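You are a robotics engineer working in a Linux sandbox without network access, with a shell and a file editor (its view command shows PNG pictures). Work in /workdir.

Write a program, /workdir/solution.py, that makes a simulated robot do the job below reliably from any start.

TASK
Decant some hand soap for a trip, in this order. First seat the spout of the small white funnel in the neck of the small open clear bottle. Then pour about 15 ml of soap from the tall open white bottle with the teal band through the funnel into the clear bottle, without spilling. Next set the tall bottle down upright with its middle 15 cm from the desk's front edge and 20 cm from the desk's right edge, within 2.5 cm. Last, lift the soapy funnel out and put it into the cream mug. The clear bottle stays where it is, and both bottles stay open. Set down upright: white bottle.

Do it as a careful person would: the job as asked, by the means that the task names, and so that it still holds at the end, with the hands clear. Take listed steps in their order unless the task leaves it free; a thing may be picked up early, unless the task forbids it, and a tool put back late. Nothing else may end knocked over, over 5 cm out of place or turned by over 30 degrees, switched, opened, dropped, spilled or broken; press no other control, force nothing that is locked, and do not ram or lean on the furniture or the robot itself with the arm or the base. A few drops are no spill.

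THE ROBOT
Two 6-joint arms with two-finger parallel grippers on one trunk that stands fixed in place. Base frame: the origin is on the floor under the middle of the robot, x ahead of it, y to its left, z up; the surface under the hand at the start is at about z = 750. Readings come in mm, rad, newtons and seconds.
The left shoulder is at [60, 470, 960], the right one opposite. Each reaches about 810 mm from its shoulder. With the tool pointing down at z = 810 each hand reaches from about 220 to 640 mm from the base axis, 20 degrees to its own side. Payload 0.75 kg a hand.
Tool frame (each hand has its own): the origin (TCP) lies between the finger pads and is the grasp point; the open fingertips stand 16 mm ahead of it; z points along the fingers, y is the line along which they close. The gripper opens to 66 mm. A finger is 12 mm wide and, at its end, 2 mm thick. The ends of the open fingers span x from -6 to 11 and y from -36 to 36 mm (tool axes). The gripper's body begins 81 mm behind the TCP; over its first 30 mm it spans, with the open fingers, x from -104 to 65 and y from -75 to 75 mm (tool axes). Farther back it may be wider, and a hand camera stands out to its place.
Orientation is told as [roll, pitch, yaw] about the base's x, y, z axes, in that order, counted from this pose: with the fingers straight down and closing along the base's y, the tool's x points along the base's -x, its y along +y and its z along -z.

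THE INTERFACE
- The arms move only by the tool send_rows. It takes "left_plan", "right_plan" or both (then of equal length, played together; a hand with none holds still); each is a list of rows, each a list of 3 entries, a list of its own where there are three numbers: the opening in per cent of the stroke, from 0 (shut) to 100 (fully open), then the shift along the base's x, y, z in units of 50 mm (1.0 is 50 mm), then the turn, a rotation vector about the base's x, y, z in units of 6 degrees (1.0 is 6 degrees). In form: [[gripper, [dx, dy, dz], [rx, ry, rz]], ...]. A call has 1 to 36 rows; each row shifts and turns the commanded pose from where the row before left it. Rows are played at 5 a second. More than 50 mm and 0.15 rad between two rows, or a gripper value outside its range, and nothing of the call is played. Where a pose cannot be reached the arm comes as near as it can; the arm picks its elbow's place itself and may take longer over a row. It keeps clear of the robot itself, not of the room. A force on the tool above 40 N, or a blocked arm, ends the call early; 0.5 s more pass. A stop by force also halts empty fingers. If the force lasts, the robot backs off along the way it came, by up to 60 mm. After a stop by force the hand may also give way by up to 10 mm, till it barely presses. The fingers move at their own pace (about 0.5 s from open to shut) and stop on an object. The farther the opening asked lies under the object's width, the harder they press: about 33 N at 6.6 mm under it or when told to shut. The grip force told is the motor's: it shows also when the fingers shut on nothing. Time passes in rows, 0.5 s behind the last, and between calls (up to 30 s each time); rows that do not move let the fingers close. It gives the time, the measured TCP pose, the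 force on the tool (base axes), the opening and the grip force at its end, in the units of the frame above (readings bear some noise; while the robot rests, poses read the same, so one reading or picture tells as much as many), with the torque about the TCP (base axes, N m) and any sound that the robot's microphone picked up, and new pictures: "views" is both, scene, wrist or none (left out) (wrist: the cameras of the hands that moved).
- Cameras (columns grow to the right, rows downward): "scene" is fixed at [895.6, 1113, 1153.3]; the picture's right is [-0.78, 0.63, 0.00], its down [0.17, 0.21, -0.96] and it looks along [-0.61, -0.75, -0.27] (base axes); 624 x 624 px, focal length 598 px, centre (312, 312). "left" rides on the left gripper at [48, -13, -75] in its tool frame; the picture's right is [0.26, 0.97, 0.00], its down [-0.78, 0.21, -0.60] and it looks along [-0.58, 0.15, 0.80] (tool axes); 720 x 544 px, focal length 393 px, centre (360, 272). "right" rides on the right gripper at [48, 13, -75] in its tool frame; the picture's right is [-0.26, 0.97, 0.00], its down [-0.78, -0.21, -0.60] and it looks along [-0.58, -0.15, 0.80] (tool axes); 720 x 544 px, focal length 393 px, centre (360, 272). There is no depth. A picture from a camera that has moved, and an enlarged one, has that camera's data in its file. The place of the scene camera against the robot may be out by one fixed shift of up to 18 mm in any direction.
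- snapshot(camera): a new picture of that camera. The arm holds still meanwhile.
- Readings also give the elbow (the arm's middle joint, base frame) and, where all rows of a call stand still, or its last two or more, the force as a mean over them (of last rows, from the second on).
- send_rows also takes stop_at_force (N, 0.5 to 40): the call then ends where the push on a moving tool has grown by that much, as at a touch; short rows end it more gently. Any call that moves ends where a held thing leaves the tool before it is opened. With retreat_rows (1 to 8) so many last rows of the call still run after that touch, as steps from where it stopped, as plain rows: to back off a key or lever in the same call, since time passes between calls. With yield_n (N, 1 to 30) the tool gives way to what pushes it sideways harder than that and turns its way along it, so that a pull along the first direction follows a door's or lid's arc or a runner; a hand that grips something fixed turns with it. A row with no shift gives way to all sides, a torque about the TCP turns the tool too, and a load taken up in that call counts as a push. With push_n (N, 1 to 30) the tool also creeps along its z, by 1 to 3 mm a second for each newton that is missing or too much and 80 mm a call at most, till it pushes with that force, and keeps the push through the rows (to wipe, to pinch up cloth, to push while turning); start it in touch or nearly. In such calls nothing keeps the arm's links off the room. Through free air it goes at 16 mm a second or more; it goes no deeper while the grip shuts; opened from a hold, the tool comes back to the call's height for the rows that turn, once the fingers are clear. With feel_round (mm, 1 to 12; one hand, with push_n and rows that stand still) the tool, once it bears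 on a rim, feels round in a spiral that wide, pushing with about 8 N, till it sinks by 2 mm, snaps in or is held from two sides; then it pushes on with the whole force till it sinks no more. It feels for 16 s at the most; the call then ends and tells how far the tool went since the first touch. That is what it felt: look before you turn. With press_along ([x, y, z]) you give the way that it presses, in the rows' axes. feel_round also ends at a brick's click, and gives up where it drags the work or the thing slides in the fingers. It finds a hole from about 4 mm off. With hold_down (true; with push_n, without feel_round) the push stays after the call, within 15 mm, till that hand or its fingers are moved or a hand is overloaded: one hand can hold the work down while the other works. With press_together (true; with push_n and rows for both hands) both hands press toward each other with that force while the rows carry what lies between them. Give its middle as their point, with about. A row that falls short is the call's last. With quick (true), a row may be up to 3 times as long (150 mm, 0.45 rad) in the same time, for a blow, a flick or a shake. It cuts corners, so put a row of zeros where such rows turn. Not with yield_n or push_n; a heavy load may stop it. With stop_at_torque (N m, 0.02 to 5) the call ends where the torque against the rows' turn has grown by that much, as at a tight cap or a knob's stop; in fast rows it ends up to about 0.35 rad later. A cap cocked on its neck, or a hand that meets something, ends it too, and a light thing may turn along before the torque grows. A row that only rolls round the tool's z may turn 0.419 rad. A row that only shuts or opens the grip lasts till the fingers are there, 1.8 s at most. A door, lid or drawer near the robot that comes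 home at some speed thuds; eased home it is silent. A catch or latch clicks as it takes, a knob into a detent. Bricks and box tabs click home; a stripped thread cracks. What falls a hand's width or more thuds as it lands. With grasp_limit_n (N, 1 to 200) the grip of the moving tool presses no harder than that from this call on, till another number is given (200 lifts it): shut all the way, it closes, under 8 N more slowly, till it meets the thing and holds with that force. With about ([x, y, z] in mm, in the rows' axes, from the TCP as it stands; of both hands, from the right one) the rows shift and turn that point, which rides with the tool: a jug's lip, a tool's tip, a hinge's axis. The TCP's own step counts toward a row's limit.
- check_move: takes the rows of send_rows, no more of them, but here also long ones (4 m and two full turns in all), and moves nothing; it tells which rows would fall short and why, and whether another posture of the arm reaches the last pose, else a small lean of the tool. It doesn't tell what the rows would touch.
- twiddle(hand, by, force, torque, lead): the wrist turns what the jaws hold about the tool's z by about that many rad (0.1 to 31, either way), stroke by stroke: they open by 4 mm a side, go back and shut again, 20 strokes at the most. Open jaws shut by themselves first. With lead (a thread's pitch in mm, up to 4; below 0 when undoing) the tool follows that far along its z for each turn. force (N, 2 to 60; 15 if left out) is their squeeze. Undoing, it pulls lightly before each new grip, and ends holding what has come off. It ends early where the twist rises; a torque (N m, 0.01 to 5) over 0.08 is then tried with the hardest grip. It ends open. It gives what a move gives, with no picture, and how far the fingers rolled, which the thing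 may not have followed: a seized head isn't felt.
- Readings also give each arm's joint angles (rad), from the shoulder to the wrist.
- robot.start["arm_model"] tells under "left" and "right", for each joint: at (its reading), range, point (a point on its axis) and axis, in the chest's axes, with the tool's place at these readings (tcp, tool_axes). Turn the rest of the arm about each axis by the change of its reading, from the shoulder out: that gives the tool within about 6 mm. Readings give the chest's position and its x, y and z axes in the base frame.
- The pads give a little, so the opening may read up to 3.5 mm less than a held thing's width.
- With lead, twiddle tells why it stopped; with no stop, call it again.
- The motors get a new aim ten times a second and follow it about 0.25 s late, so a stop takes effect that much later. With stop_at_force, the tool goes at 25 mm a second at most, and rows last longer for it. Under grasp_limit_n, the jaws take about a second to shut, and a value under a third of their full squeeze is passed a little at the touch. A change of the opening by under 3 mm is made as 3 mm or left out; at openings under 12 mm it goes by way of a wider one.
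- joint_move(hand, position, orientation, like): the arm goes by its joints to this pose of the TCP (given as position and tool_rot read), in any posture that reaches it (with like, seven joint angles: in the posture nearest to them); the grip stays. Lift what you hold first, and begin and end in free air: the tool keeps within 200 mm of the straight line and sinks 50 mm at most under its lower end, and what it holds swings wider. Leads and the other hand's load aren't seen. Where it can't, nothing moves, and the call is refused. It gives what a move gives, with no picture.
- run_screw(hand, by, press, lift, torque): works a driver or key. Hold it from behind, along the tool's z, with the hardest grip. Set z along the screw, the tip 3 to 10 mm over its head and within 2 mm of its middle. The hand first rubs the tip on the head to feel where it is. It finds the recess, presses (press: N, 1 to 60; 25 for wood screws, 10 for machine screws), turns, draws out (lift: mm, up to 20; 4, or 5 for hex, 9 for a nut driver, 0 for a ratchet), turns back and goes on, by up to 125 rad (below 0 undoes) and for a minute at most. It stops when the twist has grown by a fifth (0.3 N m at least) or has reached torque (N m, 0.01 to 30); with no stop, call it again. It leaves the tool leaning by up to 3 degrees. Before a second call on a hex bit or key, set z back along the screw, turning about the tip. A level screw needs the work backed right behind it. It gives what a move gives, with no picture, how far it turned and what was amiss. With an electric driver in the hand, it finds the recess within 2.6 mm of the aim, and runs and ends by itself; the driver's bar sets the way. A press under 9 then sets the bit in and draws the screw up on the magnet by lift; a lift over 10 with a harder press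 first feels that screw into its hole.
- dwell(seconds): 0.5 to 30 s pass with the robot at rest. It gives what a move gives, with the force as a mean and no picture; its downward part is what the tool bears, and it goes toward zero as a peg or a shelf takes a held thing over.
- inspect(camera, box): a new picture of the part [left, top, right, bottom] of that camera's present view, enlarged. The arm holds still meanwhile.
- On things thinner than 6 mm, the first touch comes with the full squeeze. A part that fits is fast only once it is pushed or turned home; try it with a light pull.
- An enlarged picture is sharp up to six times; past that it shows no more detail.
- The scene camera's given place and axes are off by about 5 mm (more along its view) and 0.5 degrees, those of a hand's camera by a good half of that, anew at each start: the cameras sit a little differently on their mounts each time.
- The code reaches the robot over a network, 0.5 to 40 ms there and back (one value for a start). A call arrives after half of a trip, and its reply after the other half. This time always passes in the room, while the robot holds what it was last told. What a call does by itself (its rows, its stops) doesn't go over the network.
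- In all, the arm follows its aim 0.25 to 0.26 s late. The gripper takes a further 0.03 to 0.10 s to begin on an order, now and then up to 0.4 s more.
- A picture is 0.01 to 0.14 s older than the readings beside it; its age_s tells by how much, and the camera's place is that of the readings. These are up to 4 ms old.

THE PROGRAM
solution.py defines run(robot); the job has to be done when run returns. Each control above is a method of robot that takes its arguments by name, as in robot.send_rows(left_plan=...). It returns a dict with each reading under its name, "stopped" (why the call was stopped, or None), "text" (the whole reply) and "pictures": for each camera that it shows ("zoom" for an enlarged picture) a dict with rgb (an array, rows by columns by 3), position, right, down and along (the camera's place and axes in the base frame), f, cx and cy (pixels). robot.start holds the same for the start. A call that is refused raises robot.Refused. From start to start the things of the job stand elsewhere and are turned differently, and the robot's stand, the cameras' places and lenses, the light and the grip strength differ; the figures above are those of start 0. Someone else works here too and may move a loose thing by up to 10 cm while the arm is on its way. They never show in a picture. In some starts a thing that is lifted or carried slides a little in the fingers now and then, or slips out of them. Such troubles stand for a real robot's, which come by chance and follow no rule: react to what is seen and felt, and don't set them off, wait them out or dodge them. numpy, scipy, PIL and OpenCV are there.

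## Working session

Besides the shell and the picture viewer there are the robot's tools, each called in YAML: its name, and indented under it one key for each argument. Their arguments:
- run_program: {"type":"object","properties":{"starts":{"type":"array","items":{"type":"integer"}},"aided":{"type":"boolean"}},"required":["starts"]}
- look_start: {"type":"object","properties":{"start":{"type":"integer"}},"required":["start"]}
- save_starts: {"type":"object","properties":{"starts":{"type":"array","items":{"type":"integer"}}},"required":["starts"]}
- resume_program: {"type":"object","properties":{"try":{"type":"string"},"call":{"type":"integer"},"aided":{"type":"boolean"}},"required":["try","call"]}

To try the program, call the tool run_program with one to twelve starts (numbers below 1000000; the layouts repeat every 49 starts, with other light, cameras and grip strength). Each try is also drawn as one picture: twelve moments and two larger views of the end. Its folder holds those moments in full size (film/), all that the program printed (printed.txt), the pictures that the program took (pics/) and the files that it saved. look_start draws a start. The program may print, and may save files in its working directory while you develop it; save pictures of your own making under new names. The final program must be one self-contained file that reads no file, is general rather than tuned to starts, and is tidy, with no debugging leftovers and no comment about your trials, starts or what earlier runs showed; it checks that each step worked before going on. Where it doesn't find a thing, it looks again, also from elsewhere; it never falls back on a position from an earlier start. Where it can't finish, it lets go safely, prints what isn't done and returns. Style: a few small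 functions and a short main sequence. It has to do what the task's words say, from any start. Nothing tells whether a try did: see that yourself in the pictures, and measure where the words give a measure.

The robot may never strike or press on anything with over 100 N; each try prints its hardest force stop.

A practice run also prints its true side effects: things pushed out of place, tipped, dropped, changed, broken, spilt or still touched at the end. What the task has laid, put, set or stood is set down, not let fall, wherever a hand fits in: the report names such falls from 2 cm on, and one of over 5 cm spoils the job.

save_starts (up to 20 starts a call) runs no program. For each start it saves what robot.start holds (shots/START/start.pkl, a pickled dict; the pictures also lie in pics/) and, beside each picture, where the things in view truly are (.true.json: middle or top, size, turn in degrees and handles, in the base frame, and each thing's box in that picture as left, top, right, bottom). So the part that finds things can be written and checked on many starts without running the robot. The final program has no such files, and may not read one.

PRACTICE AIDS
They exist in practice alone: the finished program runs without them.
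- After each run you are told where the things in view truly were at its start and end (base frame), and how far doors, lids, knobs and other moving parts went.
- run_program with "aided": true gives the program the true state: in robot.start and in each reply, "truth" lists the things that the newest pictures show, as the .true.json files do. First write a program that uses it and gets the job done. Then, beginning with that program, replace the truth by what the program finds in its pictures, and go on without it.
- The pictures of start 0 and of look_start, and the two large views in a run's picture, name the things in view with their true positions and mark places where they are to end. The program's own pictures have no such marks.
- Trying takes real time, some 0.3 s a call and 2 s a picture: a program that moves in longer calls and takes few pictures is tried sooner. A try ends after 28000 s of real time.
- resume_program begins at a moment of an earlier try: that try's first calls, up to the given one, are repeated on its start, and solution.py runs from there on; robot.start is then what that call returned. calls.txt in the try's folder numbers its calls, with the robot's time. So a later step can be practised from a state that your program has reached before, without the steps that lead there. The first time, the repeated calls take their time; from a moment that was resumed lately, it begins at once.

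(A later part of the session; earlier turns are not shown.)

```bash
cd /workdir; cat src/c_vision.py src/d_room.py
```

```text
# ---------------------------------------------------------------- seeing

# A round thing, all as (radius, height): its profile, its open rims, and cylinders and balls that cover it.
# Of a clear wall both faces show: walls tells how far inside the profile.
Shape = namedtuple('Shape', 'name profile rims bulk balls walls', defaults=((), (0,)))
FUNNEL = Shape('funnel', ((5, 0), (5, 24), (25.5, 53), (25.5, 58)), ((25.5, 58), (24.5, 58)), ((26, 58),), ((6, 6), (26, 52)))
CLEAR = Shape('clear bottle', ((12.8, 0.5), (14.55, 3), (14.55, 55.3), (9, 66.2), (9, 78)),
              tuple((9.3, z, 2.65) for z in (70.55, 71.45, 73.2, 74.1)), ((15, 78),), walls=(0, 0.55))
TALL = Shape('tall bottle', ((33, 0), (35, 3), (35, 132), (13.5, 163), (13.5, 180)), ((13.5, 180), (12.5, 180)),
             ((35, 150), (14, 180)), ((40, 28), (38, 62), (38, 95), (37, 125), (15, 170)))
MUG = Shape('mug', ((36, 0), (39, 4), (39, 95)), ((39, 95), (35, 95)), ((39, 95), (78, 88)))


class View:
    """A picture of a hand camera; free marks the part that the fingers do not hide."""

    def __init__(self, picture, arm):
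        self.arm, self.q, self.opening = arm, arm.q - arm.offset, arm.opening
        self.f, self.centre = picture['f'], np.array([picture['cx'], picture['cy']]) - 0.5
        self.light = cv2.GaussianBlur(picture['rgb'].astype(np.float32), (0, 0), 0.7)
        self.place()

    def place(self, shift=(0, 0, 0)):
        """Take the camera's pose from the arm's present calibration."""
        self.tool = pose(shift) @ self.arm.links(self.q + self.arm.offset)[2]
        self.camera = self.tool @ self.arm.mount
        self.eye, self.free = self.camera[:3, 3], np.ones(self.light.shape[:2], np.float32)
        for finger in both_fingers(finger_edges([-1, 75]).reshape(-1, 3), self.opening).reshape(2, -1, 3):
            self.hide(carry(self.tool, finger))

    def hide(self, points):
        """Mark what lies behind a convex body as hidden."""
        if np.min((points - self.eye) @ self.camera[:3, 2]) > 2:
            cv2.fillConvexPoly(self.free, cv2.convexHull(self.project(points).astype(np.int32)), 0.0)

    def project(self, points):
        seen = (points - self.eye) @ self.camera[:3, :3]
        return self.centre + self.f * seen[..., :2] / np.maximum(seen[..., 2:], 1.0)

    def rays(self, pixels):
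        """Directions to pixels, in the camera's frame."""
        return unit(np.c_[(pixels - self.centre) / self.f, np.ones(len(pixels))])


def finger_edges(back):
    """The four long edges of a finger so far behind its tip, with y counted from the tip's inner face."""
    tip = np.array([(9.0, 1.1, 16), (9.0, 0, 16), (-0.9, 0, 16), (-0.9, 1.1, 16)])
    return tip + np.multiply.outer(back, [(0.2, 0.44, -1), (0.2, 0.09, -1), (-0.34, 0.09, -1), (-0.34, 0.44, -1)])


def sample(image, pixels):
    """Values of an image at any array of pixels; zero outside."""
    flat = np.resize(pixels.astype(np.float32), (pixels.size // 2000 + 1, 1000, 2))
    values = cv2.remap(image, flat, None, cv2.INTER_LINEAR).reshape((-1,) + image.shape[2:])
    return values[:pixels.size // 2].reshape(pixels.shape[:-1] + image.shape[2:])


def skin(shape, place):
    """Points all round a shape."""
    return carry(place, np.vstack([(r + 1) * heading(np.arange(0, 360, 15)) + z * UP for r, z in shape.profile]))


def picture_pose(picture):
    return pose(picture['position'], Rotation.from_matrix(np.transpose([picture[k] for k in ('right', 'down', 'along')])).as_matrix())


def outline(shape, eye, step):
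    """Points and tangents of the edges of a shape that show from an eye, in the shape's frame."""
    def circle(r, z, pitch=0):
        turn = np.linspace(0, 1, max(12, int(2 * np.pi * r / step)), endpoint=False)
        return r * heading(360 * turn) + np.outer(z + pitch * turn, UP), heading(360 * turn + 90)
    parts = [circle(r, z) for r, z in shape.profile[:-1]]
    for (r0, z0), (r1, z1) in zip(shape.profile, shape.profile[1:]):
        cosine = (r0 + (r0 - r1) / (z1 - z0) * (z0 - eye[2])) / (length(eye[:2]) + 1e-6)
        for side in (-1, 1) if abs(cosine) < 1 else ():
            out = heading(np.degrees(np.arctan2(eye[1], eye[0]) + side * np.arccos(cosine)))
            edge = (r1 - r0) * out + (z1 - z0) * UP
            n = int(length(edge) / step) + 1
            parts.append((r0 * out + z0 * UP + np.outer((np.arange(n) + 0.5) / n, edge), np.tile(unit(edge), (n, 1))))
    points, tangents = map(np.vstack, zip(*parts))
    reach = np.geomspace(0.6, 200, 30)
    line = points[:, None] + unit(eye - points)[:, None] * np.r_[-reach, reach][:, None]
    radii, heights = np.transpose(shape.profile)
    shows = np.all(length(line[..., :2]) > np.interp(line[..., 2], heights, radii, left=0, right=0) - 0.15, 1)
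    faces = [((points - wall * unit(points * [1, 1, 0]))[shows], tangents[shows]) for wall in shape.walls]
    return map(np.vstack, zip(*faces, *(circle(*rim) for rim in shape.rims)))


def edge_scan(view, shape, place, reach):
    """Edge strength along the normals of an outline in half pixels, and how the outline moves with the place."""
    height = shape.profile[-1][1]
    scale = view.f / length(view.eye - carry(place, UP * height / 2))
    local, tangents = outline(shape, carry(np.linalg.inv(place), view.eye), max(height / 60, 3 / scale))
    pixels = view.project(carry(place, local))
    along = unit(view.project(carry(place, local + 0.1 * tangents)) - pixels + 1e-9)
    normal = along[:, ::-1] * [1, -1]
    shift = np.stack([np.sum((view.project(carry(place, local + e)) - pixels) * normal, 1) * 20 for e in np.eye(3) / 10], 1)
    tilt = np.cross(local - height * UP, shift)[:, :2]
    half = int(reach * scale) + 8
    scan = pixels[:, None] + normal[:, None] * np.arange(-half, half + 0.1, 0.5)[:, None]
    light = np.mean([sample(view.light, scan + along[:, None] * s) for s in range(-2, 3)], 0)
    slope = np.sqrt(np.mean(np.gradient(light, 0.5, axis=1) ** 2, -1))
    seen = minimum_filter1d(sample(view.free, scan), 9) > 0.99
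    edge = slope ** 2 / (slope ** 2 + 4) * (slope / (maximum_filter1d(slope, 7) + 1e-6)) ** 2
    return np.where(seen, edge - 0.7 * uniform_filter1d(edge, 25), 0.1), slope * seen, np.c_[shift, tilt]


def best_step(scans, sigma, share, done):
    """The change of place that lays the outlines on most edges, by a shrinking random search."""
    rng, moves = np.random.default_rng(0), np.vstack([scan[2] for scan in scans])
    tries = rng.normal(size=(2500, 5)) * sigma * share
    for blur in np.geomspace(max(share * np.sqrt(np.mean((moves * sigma) ** 2) / 5), 1.5), 1.0, 6):
        score = -0.5 * np.sum(((tries + done) / sigma) ** 2, 1)
        for edge, _, move in scans:
            columns = np.clip(tries @ move.T + edge.shape[1] / 2, 0, edge.shape[1] - 1).astype(int)
            score += gaussian_filter1d(edge, blur)[np.arange(len(edge)), columns].sum(1)
        elite = tries[np.argsort(-score)[:30]]
        cover = np.linalg.inv(moves.T @ moves / len(moves) / blur ** 2 + np.diag(16 / (share * sigma) ** 2))
        tries = np.vstack([elite, np.repeat(elite, 25, 0) + rng.normal(size=(750, 5)) @ np.linalg.cholesky(cover).T])
    return elite[0]


def last_step(scans, sigma, done):
    """The change of place that brings the outlines nearest to the edges beside them, by least squares."""
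    slope = np.vstack([s[:, s.shape[1] // 2 - 4:s.shape[1] // 2 + 5] for _, s, _ in scans])
    moves, peak = np.vstack([scan[2] for scan in scans]), 1 + np.argmax(slope[:, 1:-1], 1)
    a, b, c = (slope[np.arange(len(peak)), peak + i] for i in (-1, 0, 1))
    miss = peak - 4 + np.clip((c - a) / (2 * (2 * b - a - c) + 1e-6), -0.5, 0.5)
    trust, step = (b >= np.maximum(a, c)) * (a * c > 0) * b ** 2 / (b ** 2 + 4) / 4, np.zeros(5)
    for _ in range(3):
        weighted = moves.T * trust / (1 + ((miss - moves @ step) / 1.5) ** 2)
        step = np.linalg.solve(weighted @ moves + np.diag(sigma ** -2), weighted @ miss - done / sigma ** 2)
    return step


def fit(views, shape, place, spread, lean=0.02):
    """The place of a shape near a guess (spread in mm, lean in rad), and how well its edges show there (0 to 1)."""
    sigma, done = np.r_[np.broadcast_to(spread, 3), lean, lean] + 1e-6, np.zeros(5)
    top = pose(UP * shape.profile[-1][1])
    for share in (1.0, 0.3, 0, 0):
        scans = [edge_scan(view, shape, place, 2.5 * share * sigma[:3].max()) for view in views]
        step = best_step(scans, sigma, share, done) if share else last_step(scans, sigma, done)
        done, place = done + step, place @ top @ pose(step[:3], spin(np.r_[step[3:], 0])) @ np.linalg.inv(top)
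    seen = np.concatenate([slope[:, 16] > 0 for _, slope, _ in scans])
    edges = np.concatenate([edge[:, 15:18].max(1) for edge, _, _ in scans])
    return place, edges[seen].sum() / max(seen.sum(), len(seen) / 2)


def edge_directions(view, blur):
    """Edge strength with its direction as a doubled angle, so that edges add up whichever side is the bright one."""
    slope = (cv2.Sobel(view.light, cv2.CV_32F, 1, 0) + 1j * cv2.Sobel(view.light, cv2.CV_32F, 0, 1)) / 8
    square = np.mean(slope ** 2, -1) * cv2.erode(view.free, np.ones((7, 7)))
    square /= gaussian_filter(np.abs(square), 2.5) + 1.5
    return gaussian_filter(square, blur) - 0.6 * gaussian_filter(square, 3 * blur)


def agreement(view, shape, places, grid):
    """For many places at once: how well the outline of a shape lies along edges, and how much of it is in view."""
    middle = UP * shape.profile[-1][1] / 2
    eyes = np.einsum('nji,nj->ni', places[:, :3, :3], view.eye - places[:, :3, 3]) - middle
    facing = places @ pose(axes=spin(UP, np.arctan2(eyes[:, 1], eyes[:, 0])))
    kinds = np.rint(12 * np.arccos(unit(eyes)[:, 2])) + 100 * np.rint(3 * np.log(length(eyes)))
    shown = sample(view.free, view.project(carry(places, middle))) > 0
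    field = edge_directions(view, max(1.2, 0.45 * grid * view.f / np.median(length(eyes))))
    field, result = np.dstack([field.real, field.imag, view.free]).astype(np.float32), np.zeros((2, len(places)))
    for kind in np.unique(kinds[shown]):
        which = np.flatnonzero(shown & (kinds == kind))
        eye = np.mean([length(eyes[which, :2]), 0 * which, eyes[which, 2]], 1) + middle
        points, tangents = outline(shape, eye, middle[2] / 5)
        pixels = view.project(carry(facing[which], points))
        u, v = np.moveaxis(unit(view.project(carry(facing[which], points + 0.1 * tangents)) - pixels + 1e-9), -1, 0)
        real, imaginary, free = np.moveaxis(sample(field, pixels), -1, 0)
        result[:, which] = np.mean([real * (v * v - u * u) - imaginary * 2 * u * v, free], -1)
    return result


def search(views, shape, places, grid=4):
    """The best of many places for a shape over all views, and how well it shows there."""
    total, weight = sum(agreement(view, shape, places, grid) for view in views)
    score = total / (weight + 0.3 * np.sqrt(len(views)))
    return places[np.argmax(score)], score.max()


def desk_corner(views):
    """The front right corner of the desk: where two edges meet at which its bright top ends."""
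    grid = np.stack(np.broadcast_arrays(np.arange(40, 460, 2.0)[:, None], np.arange(-600, -150, 2.0), DESK), -1)
    steps, weight = np.zeros((2,) + grid.shape[:2]), 0.3
    for view in views:
        past_stand = grid[..., 0] + (view.eye[0] - grid[..., 0]) * (STAND_TOP - DESK) / (view.eye[2] - DESK) > STAND_FRONT
        free = cv2.erode(sample(view.free, view.project(grid)) * past_stand, np.ones((5, 5)))
        light = gaussian_filter(np.log(sample(view.light.min(-1), view.project(grid)) + 10), 1)
        steps, weight = steps + free * np.tanh(6 * np.array(np.gradient(light))), weight + free
    front, right = (uniform_filter1d(step / weight, 70, axis=axis, origin=-35) for step, axis in zip(steps, (1, 0)))
    both = np.minimum(front, right) + 0.2 * (front + right)
    return grid.reshape(-1, 3)[np.argmax(both)], both.max()


# ---------------------------------------------------------------- calibration

def camera_shift(views):
    """How far a camera sits off its nominal mount, from the outline of the dark fingers in front of it."""
    bright = np.max([view.light.max(-1) / np.percentile(view.light.max(-1), 90) for view in views], 0)
    dark, view = (bright < 0.45).astype(np.uint8), views[0]
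    depth = cv2.distanceTransform(dark, cv2.DIST_L2, 5) - cv2.distanceTransform(1 - dark, cv2.DIST_L2, 5)
    edges, tip = finger_edges(np.linspace(2, 30, 10)), finger_edges(0)
    points = both_fingers(np.vstack([edges[:, 0], edges[:, 2], np.linspace(tip[1], tip[2], 10)[1:-1]]), view.opening)

    def misfit(shift):
        pixels = view.project(carry(view.tool, points - shift))
        return np.r_[map_coordinates(depth, pixels.T[::-1], order=1, mode='nearest'), shift / 3]
    starts = np.transpose(combinations(*[np.arange(-9, 10, 3)] * 3))
    return least_squares(misfit, min(starts, key=lambda shift: np.abs(misfit(shift)).sum()), loss='soft_l1').x


def matches(views):
    """Features that two views share: the numbers of the views and the rays to them in each camera's frame."""
    sift, features, rows = cv2.SIFT_create(1500, contrastThreshold=0.02), [], []
    for view in views:
        grey = cv2.normalize(view.light.mean(-1), None, 0, 255, cv2.NORM_MINMAX, cv2.CV_8U)
        points, words = sift.detectAndCompute(grey, cv2.erode(view.free, np.ones((25, 25))).astype(np.uint8))
        features.append((view.rays(np.reshape([p.pt for p in points], (-1, 2)) - 0.25), words))
    for (i, (a, words)), (j, (b, others)) in itertools.combinations(enumerate(features), 2):
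        if min(len(a), len(b)) > 10:
            pairs = cv2.BFMatcher().knnMatch(words, others, k=2)
            rows += [(i, j, a[m.queryIdx], b[m.trainIdx]) for m, second in pairs if m.distance < 0.7 * second.distance][:80]
    if len(rows) < 100:
        raise Trouble('the cameras show too little')
    return map(np.array, zip(*rows))


def calibrate(arms, views):
    """Find the joint offsets and camera mounts with which all views agree and the desk has its known height."""
    first, second, a, b = matches(views)
    mounts = {arm: pose(camera_shift([view for view in views if view.arm is arm])) @ arm.mount for arm in arms}
    usual = np.array([0.015, 0.006, 0.006, 0.04, 0.03, 0.045, 0.005, 0.005, 0.005])

    def settings(x):
        return {arm: (p[:6], mounts[arm] @ pose(axes=spin(p[6:]))) for arm, p in zip(arms, x.reshape(-1, 9) * usual)}

    def misfit(x):
        chosen = settings(x)
        cameras = np.array([view.arm.links(view.q + chosen[view.arm][0])[2] @ chosen[view.arm][1] for view in views])
        u, v = (np.einsum('nij,nj->ni', cameras[k, :3, :3], rays) for k, rays in ((first, a), (second, b)))
        base, across = cameras[second, :3, 3] - cameras[first, :3, 3], np.cross(u, v)
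        apart = np.sum(base * across, 1) / np.hypot(length(np.cross(base, u)), length(np.cross(base, v)))
        height = cameras[first, 2, 3] + u[:, 2] * np.sum(np.cross(base, v) * across, 1) / length(across) ** 2
        return np.r_[apart * views[0].f, (height - DESK) * length(across)]
    x = np.zeros(9 * len(arms))
    for tolerance in np.geomspace(40, 1.2, 16):
        miss = misfit(x)
        weight = 0.3 / tolerance / (1 + (miss / tolerance) ** 2)
        slopes = np.array([(misfit(x + e / 1000) - miss) * 1000 * weight for e in np.eye(len(x))])
        x -= np.linalg.solve(slopes @ slopes.T + np.eye(len(x)), slopes @ (miss * weight) + x)
    for arm, setting in settings(x).items():
        arm.calibrate(*setting)
    for view in views:
        view.place()
    return np.median(np.abs(misfit(x)[:len(a)]))

# ---------------------------------------------------------------- the room

# Tool poses (x, y, z, yaw, lean) of the left arm that overlook the desk; the right arm mirrors them. It waits in the last.
SURVEY = [(300, 90, 1050, -35, -12), (380, 120, 1060, -110, 0), (410, 280, 1070, -70, 8), (330, 270, 1080, 25, -18),
          (400, 430, 1080, -115, -10), (250, 400, 1090, -35, 0)]
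YAWS = np.arange(-180.0, 180, 10)
LYING = np.radians(69)  # the tilt of the funnel when it lies on its side
BAND, NECK = 55.5, 170.5  # the heights at which the funnel and the tall bottle are gripped
MOUTH, SEATED = 78.0, 52.0  # the clear bottle's height, and that of the spout's tip when the funnel sits in it


class Room:
    """The arms and the known places of the things; plans ways between them and looks at them."""

    def __init__(self, robot):
        self.robot, self.places, self.origins, self.corner, self.poured = robot, {}, {}, None, 0.0
        self.left, self.right = self.arms = Arm(robot, 'left'), Arm(robot, 'right')

    def other(self, arm):
        return self.right if arm is self.left else self.left

    def holder(self, shape):
        return next((arm for arm in self.arms if arm.holds is shape), None)

    def clearance(self, arm, balls, skip=()):
        """Least gap between balls and the desk, the stand, the things, the other arm and the desk's crowded back."""
        other = self.other(arm)
        centres, (x, _, z, radius) = balls[..., :3], np.moveaxis(balls, -1, 0)
        back = self.places[CLEAR][0, 3] if CLEAR in self.places else -np.inf
        gaps = [z - DESK, np.maximum(x - STAND_FRONT, z - STAND_TOP), np.maximum(back + 70 - x, z - DESK - 105),
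                np.maximum(back + 150 - x, z - DESK - 210)]
        for shape, place in self.places.items():
            if shape not in skip:
                local = carry(np.linalg.inv(place), centres)
                gaps += [np.hypot(np.maximum(length(local[..., :2]) - r, 0), np.maximum(np.abs(local[..., 2] - h / 2) - h / 2, 0))
                         for r, h in shape.bulk]
        if other not in skip:
            gaps += [length(centres - ball[:3]) - ball[3] - 10 for q in (other.q, *other.claim) for ball in other.balls(q)]
        return (np.min(gaps, 0) - radius).min(-1)

    def margin(self, arm, paths, skip=()):
        """How much room paths of tool poses (..., steps, 4, 4) leave, to things and to the arm's limits."""
        q = arm.joints(paths)
        room = np.minimum(self.clearance(arm, arm.balls(q), skip), 20 + 100 * arm.ease(q)).min(-1)
        return np.where(np.all(np.abs(np.diff(q, axis=-2)) < 0.8, (-1, -2)), room, -99)

    def travel(self, arm, goal, skip=()):
        """Go to a tool pose by the shortest of many ways that leaves room."""
        end = arm.joints(goal)
        if arm.ease(end) < -0.15:
            raise Trouble(f'the {arm.hand} arm does not reach')
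        rng = np.random.default_rng(0)
        detours = (rng.normal(size=(160, 2, 6)) * [0.3, 0.25, 0.3, 0, 0, 0] + [0, -0.4, 0.15, 0, 0, 0]) * np.linspace(0, 1.3, 160)[:, None, None]
        vias = arm.q + rng.uniform([0, 0.7], [0.3, 1], (160, 2))[..., None] * (end - arm.q) + detours
        vias = vias[(arm.ease(vias).min(1) > 0) | (np.arange(160) == 0)]
        ways = np.stack(np.broadcast_arrays(arm.q, vias[:, 0], vias[:, 1], end), 1)
        q = np.linspace(ways[:, :-1], ways[:, 1:], 14, axis=2)
        gaps, spans = self.clearance(arm, arm.balls(q), skip), length(np.diff(ways, axis=1)[..., :3])
        best = np.argmin(np.sum(spans * (1 + np.mean(np.maximum(35 - gaps, 0) ** 2, -1) / 10), 1))
        if gaps[best].min() < min(gaps[best, 0, 0], gaps[best, -1, -1], 10) - 5:
            raise Trouble(f'the {arm.hand} arm has no free way')
        arm.glide(ways[best])

    def ferry(self, arm, goal, skip=()):
        """Go to a tool pose in straight lines, across at the lowest height that leaves room."""
        for lift in range(0, 161, 20):
            way = [arm.pose, raised(arm.pose, lift), raised(goal, lift), goal]
            gap = min(self.margin(arm, np.array(way[::3])[:, None], skip).min() - 3, 12)
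            if self.margin(arm, np.vstack([between(a, b, 10) for a, b in zip(way, way[1:])]), skip) > gap:
                for frame in way[1:] if lift else [goal]:
                    arm.move(frame, 14)
                return
        raise Trouble(f'the {arm.hand} arm has no free way')

    def park(self, arm, shift=0, post=SURVEY[-1]):
        x, y, z, yaw, lean = post
        self.travel(arm, pose([x + shift, y * arm.side, z], tool((yaw + shift / 2) * arm.side, lean)))

    def viewpoint(self, arm, target, distance, elevation, cost=lambda yaw: 0):
        """Take a camera to where it has a free sight of a point."""
        yaw, rise, span, off = combinations(YAWS, elevation + np.array([-5, 0, 6, 14]), distance * np.array([1, 1.2, 1.45]), (19, 34))
        axes = tool(yaw, 90 - rise - off)
        sight = np.einsum('nij,nj->ni', axes @ arm.mount[:3, :3], spin(X, np.radians(36.5 - off))[..., 2])
        frames = pose(target - span[:, None] * sight - axes @ arm.mount[:3, 3], axes)
        line = target - sight[:, None] * np.arange(50, distance, 15)[:, None]
        free = self.clearance(arm, np.concatenate([line, np.zeros_like(line[..., :1])], -1), [CLEAR, FUNNEL])
        room = np.minimum(self.margin(arm, frames[:, None]), free + 5)
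        best = np.argmax(np.minimum(room, 30) - 0.5 * np.abs(rise - elevation) - 25 * span / distance - cost(yaw))
        if room[best] < 8:
            raise Trouble(f'the {arm.hand} camera has no place to look from')
        note('viewpoint', arm.hand, yaw[best], rise[best], span[best], off[best], room[best])
        self.travel(arm, frames[best])
        arm.settle()
        return yaw[best]

    def look(self, arm, points=None, spread=0):
        """A new picture of a hand camera, enlarged round some points if given."""
        if points is None:
            reply = self.robot.snapshot(camera=arm.hand)
        else:
            whole = View(self.robot.start['pictures'][arm.hand], arm)
            pixels, size = whole.project(points), np.array(whole.free.shape[::-1])
            border = 10 + 2 * spread * whole.f / length(points - whole.eye).min()
            box = np.r_[np.clip(pixels.min(0) - border, 0, size - 100), np.clip(pixels.max(0) + border, 100, size)]
            reply = self.robot.inspect(camera=arm.hand, box=box.astype(int).tolist())
        picture = reply['pictures'][arm.hand if points is None else 'zoom']
        arm.locate(picture_pose(picture) @ np.linalg.inv(arm.told_mount))
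        return View(picture, arm)

    def place_of(self, shape):
        holder = self.holder(shape)
        return holder.pose @ holder.held if holder else self.places[shape]

    def see(self, arm, shape, spread, lean=0.01):
        """Correct the place of a thing, held or not, with an arm's camera."""
        view, holder = self.look(arm, skin(shape, self.place_of(shape)), spread), self.holder(shape)
        place, score = fit([view], shape, self.place_of(shape), spread, lean)
        note('see', arm.hand, shape.name, place, score)
        if score < 0.2:
            raise Trouble(f'the {shape.name} is not where it was')
        if holder:
            holder.held = np.linalg.inv(holder.pose) @ place
        else:
            self.places[shape] = place
        return place


def resting_places(room, shape):
    """Batches of poses in which a thing may be, the usual ones first."""
    if shape is FUNNEL:
        yield pose(np.transpose(combinations(*[(-3, 0, 3)] * 3))) @ raised(room.places[CLEAR], SEATED)
    x, y = combinations(range(180, 660, 4), range(-380, 540, 4))
    yield pose(np.c_[x, y, np.full_like(x, DESK)])
    if shape is FUNNEL:
        x, y, yaw = combinations(range(180, 660, 6), range(-380, 540, 6), range(0, 360, 15))
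        lying = pose(np.c_[x, y, np.full_like(x, DESK + 24)], spin(UP, np.radians(yaw)) @ spin(Y, LYING)) @ pose(-54 * UP)
        yield np.concatenate([lying, pose(lying[::24, :3, 3] * [1, 1, 0] + (DESK + 58) * UP, DOWN)])


def survey(room):
    """Look over the desk, from further places till all things are found. The first time, calibrate the arms."""
    views, missing = [], [shape for shape in (TALL, MUG, CLEAR, FUNNEL) if not room.holder(shape)]
    for shift in (0, 40, -35):
        for arm in room.arms[::-1]:
            room.park(arm)
        for arm, post in itertools.product(room.arms, SURVEY):
            room.park(arm, shift, post)
            views.append(room.look(arm))
            if arm.holds:
                views[-1].hide(skin(arm.holds, arm.pose @ arm.held))
        if room.corner is None:
            note('calibration', calibrate(room.arms, views), *[np.degrees(arm.offset) for arm in room.arms])
            room.corner, score = desk_corner(views)
            note('corner', room.corner, score)
        while missing and find(room, views, missing[0]):
            missing.pop(0)
        if not missing:
            return
    raise Trouble(f'cannot find the {missing[0].name}')


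def find(room, views, shape):
    """Search views for a thing and note its place."""
    for places in resting_places(room, shape):
        place, score = search(views, shape, places)
        note('search', shape.name, place, score)
        if score > 0.2:
            room.places[shape] = place
            for view in views if shape in (TALL, MUG) else ():
                view.hide(skin(shape, place))
            return True
    return False
```

```bash
cd /workdir; cat src/e_steps.py src/f_main.py dev/debug.py
```

```text
# ---------------------------------------------------------------- handling

def grips(height, yaw, lean, ahead):
    """Tool poses in a thing's frame that put the middle of the fingers, so far ahead of the TCP, on its axis."""
    return pose(height * UP, tool(yaw, lean)) @ pose([-3.5, 0, -ahead])


def comings(frames):
    """For tool poses at a thing, the paths that come in along the fingers and leave upward."""
    return np.stack([raised(backed(frames, 70), 40), backed(frames, 70), backed(frames, 35), frames, raised(frames, 55)], -3)


def pick(room, arm, shape, grip, width, squeeze):
    """Steer the open hand to a grip on a thing, looking again at each stage, and close it."""
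    room.travel(arm, raised(backed(room.places[shape] @ grip, 70), 40))
    standing = tilt_of(room.places[shape]) < 3
    for distance, spread in ((70, 8), (40, 5), (18, 4), (0, 3), (0, 2)):
        place = room.see(arm, shape, spread, 0.01 if standing else spread / 80)
        arm.move(backed(place @ grip, distance), 10, within=4 if distance else 1.2)
    held = np.linalg.inv(arm.pose) @ place
    arm.set_opening(0, squeeze)
    note('shut', arm.opening, held)
    if abs(arm.opening - width) > 4:
        raise Trouble(f'the fingers missed the {shape.name}')
    arm.holds, arm.held, arm.width = shape, held, arm.opening
    if place[2, 3] < DESK + 20:
        room.origins[shape] = place[:3, 3]
    del room.places[shape]
    arm.move(raised(arm.pose, 40), 5)
    room.see(arm, shape, 3, 0.04)


def release(room, arm, away):
    """Let go of what an arm holds and go to a pose clear of it."""
    room.places[arm.holds], arm.holds = arm.pose @ arm.held, None
    arm.set_opening(arm.opening + 6)
    arm.set_opening(OPEN)
    arm.move(away, 10)


def upright(room, arm, point, turns, skip=()):
    """Of some turns (degrees from the arm's own heading), the roomiest tool pose that stands the held thing on a point."""
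    pointing, away = arm.held[2, :2] - arm.held[0, :2], point - arm.shoulder
    yaws = np.radians(turns) + np.arctan2(away[1], away[0]) - np.arctan2(pointing[1], pointing[0])
    frames = pose(point, spin(UP, yaws)) @ np.linalg.inv(arm.held)
    return frames[np.argmax(np.minimum(room.margin(arm, comings(frames), skip), 25) - np.abs(turns) / 30)]


def stand(room, arm, point):
    """Stand what an arm holds on the desk."""
    room.ferry(arm, upright(room, arm, np.r_[point[:2], DESK + 45], np.arange(-90, -29, 5)))
    axes = room.see(arm, arm.holds, 3, 0.04)[:3, :3]
    arm.move(pose(np.r_[point[:2], DESK + 20], axes) @ np.linalg.inv(arm.held), 8, within=3)
    arm.move(raised(arm.pose, -25), 3)
    release(room, arm, raised(backed(arm.pose, 70), 10))


def pick_funnel(room, target, tilt, lean_wanted, ahead):
    """Take the funnel with the arm and the grip that leave most room, both here and over a target thing."""
    yaw, lean = np.meshgrid(YAWS, np.arange(10.0, 71, 5))
    choices, options = grips(BAND, yaw, lean, ahead), []
    for arm in room.arms:
        skip = [FUNNEL, room.other(arm)]
        here = room.margin(arm, comings(room.places[FUNNEL] @ choices), skip + [CLEAR] * is_seated(room))
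        there = room.margin(arm, comings(raised(room.places[target], SEATED) @ choices), skip + [target]).max(1)
        there = maximum_filter1d(there, tilt // 5 + 1, origin=tilt // 10, mode='nearest')
        space = np.minimum(np.minimum(here, there[:, None]), 25)
        worth = space + here / 10 - 0.3 * np.abs(lean - lean_wanted) + 5 * arm.side
        options.append((worth.max(), space.flat[worth.argmax()], worth.argmax(), arm.side, arm))
    _, space, best, _, arm = max(options)
    note('funnel grip', arm.hand, yaw.flat[best], lean.flat[best], space)
    if space < 3:
        raise Trouble('the funnel is out of reach')
    room.park(room.other(arm))
    pick(room, arm, FUNNEL, choices.reshape(-1, 4, 4)[best], 51, 12)
    return arm


def is_seated(room):
    if FUNNEL not in room.places:
        return False
    miss = carry(np.linalg.inv(room.places[CLEAR]), room.places[FUNNEL][:3, 3]) - SEATED * UP
    return bool(length(miss[:2]) < 7 and abs(miss[2]) < 9 and tilt_of(room.places[FUNNEL]) < 14)


# ---------------------------------------------------------------- step 1: the funnel into the neck

def sight_neck(room, arm):
    """The clear bottle's mouth, from two views of the other arm that the funnel's tip ties together."""
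    other, views, tips, yaws = room.other(arm), [], [], []
    for _ in range(2):
        target = carry(room.places[CLEAR], MOUTH * UP)
        yaws.append(room.viewpoint(other, target, 210, 33, lambda yaw: sum(60 * np.cos(np.radians(yaw - y)) ** 4 for y in yaws)))
        views.append(room.look(other, skin(CLEAR, room.places[CLEAR]), 5))
        tips.append(room.see(other, FUNNEL, 5, 0.02)[:3, 3])
    views[0].place(tips[1] - tips[0])
    fits = [fit(views, CLEAR, room.places[CLEAR] @ pose(axes=spin(UP, turn)), 5, 0.012) for turn in range(6)]
    place, score = max(fits, key=lambda found: found[1])
    note('neck', place, score, tips[1] - tips[0])
    if score < 0.2:
        raise Trouble('the clear bottle is not where it was')
    room.places[CLEAR] = place
    return carry(place, MOUTH * UP)


def lower_spout(room, arm, mouth):
    """Lower the spout in small steps, steering it to the mouth; False if it lands on the rim."""
    tip, lag = (arm.pose @ arm.held)[:3, 3], 0
    for _ in range(30):
        aside, height = (tip - mouth)[:2], (tip - mouth)[2]
        note('miss', tip - mouth, lag)
        if height < SEATED - MOUTH + 5 or lag > 2.5:
            return height < -14
        down = min(height - 5, 6) if height > 6 else 0 if height > 2 and length(aside) > 0.7 else 2.5 if height > -6 else 5
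        arm.nudge(tip, np.r_[-0.8 * aside, -min(down, height + MOUTH - SEATED - 3)])
        last, tip = tip, room.see(room.other(arm), FUNNEL, 2.5)[:3, 3]
        lag = max(0, lag + 0.6 * down - (last - tip)[2]) * (height < 4)
    return False


def seat_funnel(room):
    if is_seated(room):
        return
    arm = room.holder(FUNNEL) or pick_funnel(room, CLEAR, 0, 30, 9)
    over = raised(upright(room, arm, carry(room.places[CLEAR], SEATED * UP), YAWS, [CLEAR, room.other(arm)]), 46)
    room.travel(arm, raised(over, 20))
    for _ in range(4):
        arm.move(over, 6, within=3)
        arm.settle()
        if lower_spout(room, arm, sight_neck(room, arm)):
            break
        arm.move(raised(arm.pose, 25), 5)
    else:
        raise Trouble('the spout does not go into the neck')
    release(room, arm, backed(arm.pose, 60))
    room.see(room.other(arm), CLEAR, 3)
    room.see(room.other(arm), FUNNEL, 4, 0.05)
    if not is_seated(room):
        raise Trouble('the funnel does not sit in the neck')


# ---------------------------------------------------------------- step 2: pouring

DOSE = 15.0  # ml
FLOOR, RISE = 1.7, 1.84  # the clear bottle's inner floor, and the height of a millilitre in it
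FIRST_TILT, LAST_TILT = 50, 118


def pick_tall(room):
    """Take the tall bottle by its neck, from the side."""
    arm, yaw = room.right, np.arange(-60.0, 71, 5)
    choices = grips(NECK, yaw, 85, 8)
    space = np.minimum(room.margin(arm, comings(room.places[TALL] @ choices), [TALL]), 25)
    best = np.argmax(space - np.abs(yaw - 10) / 10)
    note('tall grip', yaw[best], space[best])
    if space[best] < 3:
        raise Trouble('the tall bottle is out of reach')
    pick(room, arm, TALL, choices[best], 27, 200)
    return arm


def lip_of(arm):
    """The point of the held tall bottle that it pours over, in its own frame."""
    return 13.5 * unit(arm.held[1, :3] * [1, 1, 0]) + 180 * UP


def tipped(room, arm, yaw, tilts):
    """Tool poses that tip the held tall bottle toward a heading (degrees), with its lip over the funnel."""
    lip, tilts = lip_of(arm), np.asarray(tilts, float)
    facing = pose(axes=spin(UP, -np.arctan2(lip[1], lip[0]))) @ pose(-lip)
    lift, back = 39 + 1.2 * np.maximum(65 - tilts, 0), 4 + 1.4 * np.maximum(FIRST_TILT - tilts, 0)
    over = pose(np.multiply.outer(lift, UP) - np.multiply.outer(back, X), spin(Y, np.radians(tilts)))
    return pose(carry(room.places[FUNNEL], 58 * UP), spin(UP, np.radians(yaw))) @ over @ facing @ np.linalg.inv(arm.held)


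def soap_level(view, before, place, known):
    """Millilitres in the clear bottle: how far up its far wall is tinted since an earlier view with a known amount."""
    heights, away = np.arange(FLOOR + RISE * known, 55, 0.25), place[:2, 3] - view.eye[:2]
    arc = 10.3 * heading(np.degrees(np.arctan2(away[1], away[0])) + np.r_[-60:-14:5, 15:61:5])
    now, then = (sample(v.light, v.project(carry(place, arc + heights[:, None, None] * UP))) + 12 for v in (view, before))
    tint = np.median(np.log(now / then) @ [-0.5, 1, -0.5], 1)
    threshold = max(0.04, 0.45 * np.percentile(tint[:40], 75))
    return known + np.argmax(np.r_[0, np.cumsum(tint - threshold)]) * 0.25 / RISE


def watch(room, arm, points, before, known):
    """One picture of the pouring: notes the amount in the clear bottle and corrects where the lip is in the hand."""
    view, guess = room.look(room.left, points), room.place_of(TALL)
    room.poured = soap_level(view, before, room.places[CLEAR], known)
    place, score = fit([view], TALL, guess, 4, 0.03)
    shift = carry(place, lip_of(arm)) - carry(guess, lip_of(arm))
    note('watch', arm.time, room.poured, 'lip', carry(place, lip_of(arm)) - carry(room.places[FUNNEL], 58 * UP), shift, score)
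    if score > 0.2 and length(shift) > 2:
        arm.held = np.linalg.inv(arm.pose) @ pose(0.6 * shift) @ guess


def trickle(room, arm, yaw):
    """Tip the tall bottle little by little so that a thin stream runs, till the clear bottle holds the dose."""
    points = np.vstack([skin(CLEAR, room.places[CLEAR]), skin(FUNNEL, raised(room.places[FUNNEL], 85))])
    before, known, tilt = room.look(room.left, points), room.poured, FIRST_TILT
    while room.poured < DOSE - 1.2:
        start, flow = room.poured, 0
        while room.poured + 1.5 * flow < DOSE - 0.4:
            amount, time = room.poured, arm.time
            tilt += 1.2 if amount < known + 0.7 else 0.4 if flow < 0.6 else -0.6 if flow > 1.6 else 0
            if tilt > LAST_TILT:
                raise Trouble('no more soap comes')
            arm.trace(tipped(room, arm, yaw, [tilt]))
            watch(room, arm, points, before, known)
            flow = 0.4 * flow + 0.6 * (room.poured - amount) / (arm.time - time)
            note('   tilt', tilt, 'flow', flow)
        arm.trace(tipped(room, arm, yaw, tilt - np.array([5, 10])), rest=20)
        watch(room, arm, points, before, known)
        tilt -= 1


def prepare_pour(room, arm):
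    """Choose the heading to pour toward and take the left camera to where it sees the funnel and the clear bottle."""
    yaws, tilts = np.arange(60.0, 141, 5), range(0, 111, 22)
    space = np.array([room.margin(arm, tipped(room, arm, yaw, tilts), [FUNNEL, room.left]) for yaw in yaws])
    yaw = yaws[np.argmax(np.minimum(space, 12) - np.abs(yaws - 100) / 10)]
    note('plan pour', yaw, space.max())
    if space.max() < 0:
        raise Trouble('no room to pour')
    arm.claim = arm.joints(tipped(room, arm, yaw, tilts))
    room.viewpoint(room.left, carry(room.places[CLEAR], 90 * UP), 230, 33, lambda facing: abs(facing + 65) / 3)
    arm.claim = ()
    room.see(room.left, CLEAR, 5)
    room.see(room.left, FUNNEL, 5, 0.04)
    if not is_seated(room):
        raise Trouble('the funnel does not sit in the neck')
    return yaw


def pour(room):
    if room.poured > DOSE - 1.2:
        return
    seat_funnel(room)
    room.park(room.left)
    arm = pick_tall(room)
    yaw = prepare_pour(room, arm)
    room.ferry(arm, tipped(room, arm, yaw, 0))
    arm.trace(tipped(room, arm, yaw, range(5, FIRST_TILT + 1, 5)))
    try:
        trickle(room, arm, yaw)
    finally:
        if arm.holds:
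            tilt = tilt_of(arm.pose @ arm.held)
            arm.trace(tipped(room, arm, yaw, np.r_[tilt - 6:0:-6, 0]))


# ---------------------------------------------------------------- steps 3 and 4: putting away

def set_down(room):
    arm, goal = room.right, room.corner + [150, 200, 0]
    room.park(room.left)
    if not arm.holds and length(room.places[TALL][:2, 3] - goal[:2]) > 14:
        pick_tall(room)
    if arm.holds:
        stand(room, arm, goal)
        if length(room.see(arm, TALL, 5, 0.02)[:2, 3] - goal[:2]) > 14:
            raise Trouble('the tall bottle stands off its place')
        arm.move(raised(arm.pose, 60))


def over_mug(room, arm, yaw, lean):
    """Tool poses that hold the middle of the funnel's band at the middle of the mug's rim."""
    return pose(carry(room.places[MUG], 95 * UP), tool(yaw, lean)) @ pose(-carry(arm.held, BAND * UP))


def stow_funnel(room):
    arm = room.holder(FUNNEL) or pick_funnel(room, MUG, 20, 10, 11)
    yaw, lean = combinations(YAWS, range(0, 51, 5))
    frames = over_mug(room, arm, yaw, lean)
    tilt = tilt_of(frames @ arm.held)
    space = np.minimum(room.margin(arm, np.stack([raised(frames, 90), frames], 1), [MUG]), 20)
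    best = np.argmax(space - 0.3 * lean - 0.2 * tilt - 3 * np.maximum(tilt - 22, 0) - 5 * length(frames[:, :3, 1] - arm.pose[:3, 1]))
    note('plan mug', yaw[best], lean[best], tilt[best], space[best])
    room.travel(arm, raised(frames[best], 90))
    for height, spread in ((65, 8), (30, 4), (8, 3), (-8 + lean[best] / 8, 2)):
        room.see(arm, MUG, spread)
        arm.move(raised(over_mug(room, arm, yaw[best], lean[best]), height), 8, within=2)
    room.places[FUNNEL], arm.holds = arm.pose @ arm.held, None
    arm.set_opening(arm.opening + 5)
    arm.move(raised(arm.pose, 70), 8)
    arm.set_opening(OPEN)
    room.look(arm)


# ---------------------------------------------------------------- the job

def recover(room):
    """Get the hands clear, with the tall bottle standing, and find the things again."""
    for arm in room.arms:
        arm.claim = ()
        if arm.holds is TALL:
            stand(room, arm, room.origins[TALL])
        if not arm.holds:
            arm.set_opening(OPEN)
        if arm.pose[2, 3] < DESK + 220:
            with suppress(Trouble):
                arm.move(raised(arm.pose, 50), 10)
    survey(room)


def persist(room, step):
    """Do a step; after trouble, start it again from a new look."""
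    for attempt in range(5):
        try:
            if attempt or not room.places:
                recover(room)
            return step(room)
        except Trouble as trouble:
            print(f'{step.__name__}: {trouble}')
            note('TROUBLE', step.__name__, trouble)
    raise Trouble(step.__name__)


def run(robot):
    room = Room(robot)
    try:
        for step in (seat_funnel, pour, set_down, stow_funnel):
            persist(room, step)
            note('DONE', step.__name__)
        for arm in room.arms:
            room.park(arm)
    except Trouble as trouble:
        print('not done:', trouble)
import pickle,time as _time
np.set_printoptions(precision=1,suppress=True,linewidth=200)
LOG=[]; TRUTH={}; CALLS=[0]
def note(*a):
    def f(v):
        if isinstance(v,np.ndarray) and v.shape==(4,4): return f'{v[:3,3]} ax{(100*v[:2,2])}' + (' z%.2f'%v[2,2] if v[2,2]<.9 else '')
        return f'{v:.2f}' if isinstance(v,(float,np.floating)) else str(v)
    NOTES.write(f'{CALLS[0]:3d} '+' '.join(map(f,a))+'\n'); NOTES.flush()
NOTES=open('notes.txt','w')
NAMES={'small funnel':'funnel','travel spray bottle':'clear','soap refill bottle':'tall','mug':'mug'}
class Spy:
    def __init__(self,robot): self.r=robot; self.start=robot.start; self.Refused=robot.Refused; self.last=None
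    def __getattr__(self,n):
        def call(**k):
            r=getattr(self.r,n)(**k); CALLS[0]+=1
            if r.get('stopped'): note('STOPPED',r['stopped'])
            if 'left_position' in r: self.reply=r
            for t in r.get('truth') or []:
                if t['name'] in NAMES:
                    v=(t['centre'],t.get('tilt'))
                    if TRUTH.get(t['name'])!=v: note('      true',NAMES[t['name']],*v)
                    TRUTH[t['name']]=v
            return r
        return call
_View=View
class View(_View):
    def __init__(self,picture,arm):
        super().__init__(picture,arm)
        if picture is not arm.robot.start['pictures'][arm.hand]:
            LOG.append(dict(call=CALLS[0],hand=arm.hand,q=self.q,opening=self.opening,offset=arm.offset,mount=arm.mount,holds=arm.holds and arm.holds.name,held=arm.held,pic=dict(picture,rgb=cv2.imencode('.png',picture['rgb'])[1])))
_run=run
def run(robot):
    try: _run(Spy(robot))
    finally: pickle.dump(LOG,open('log.pkl','wb'))
```

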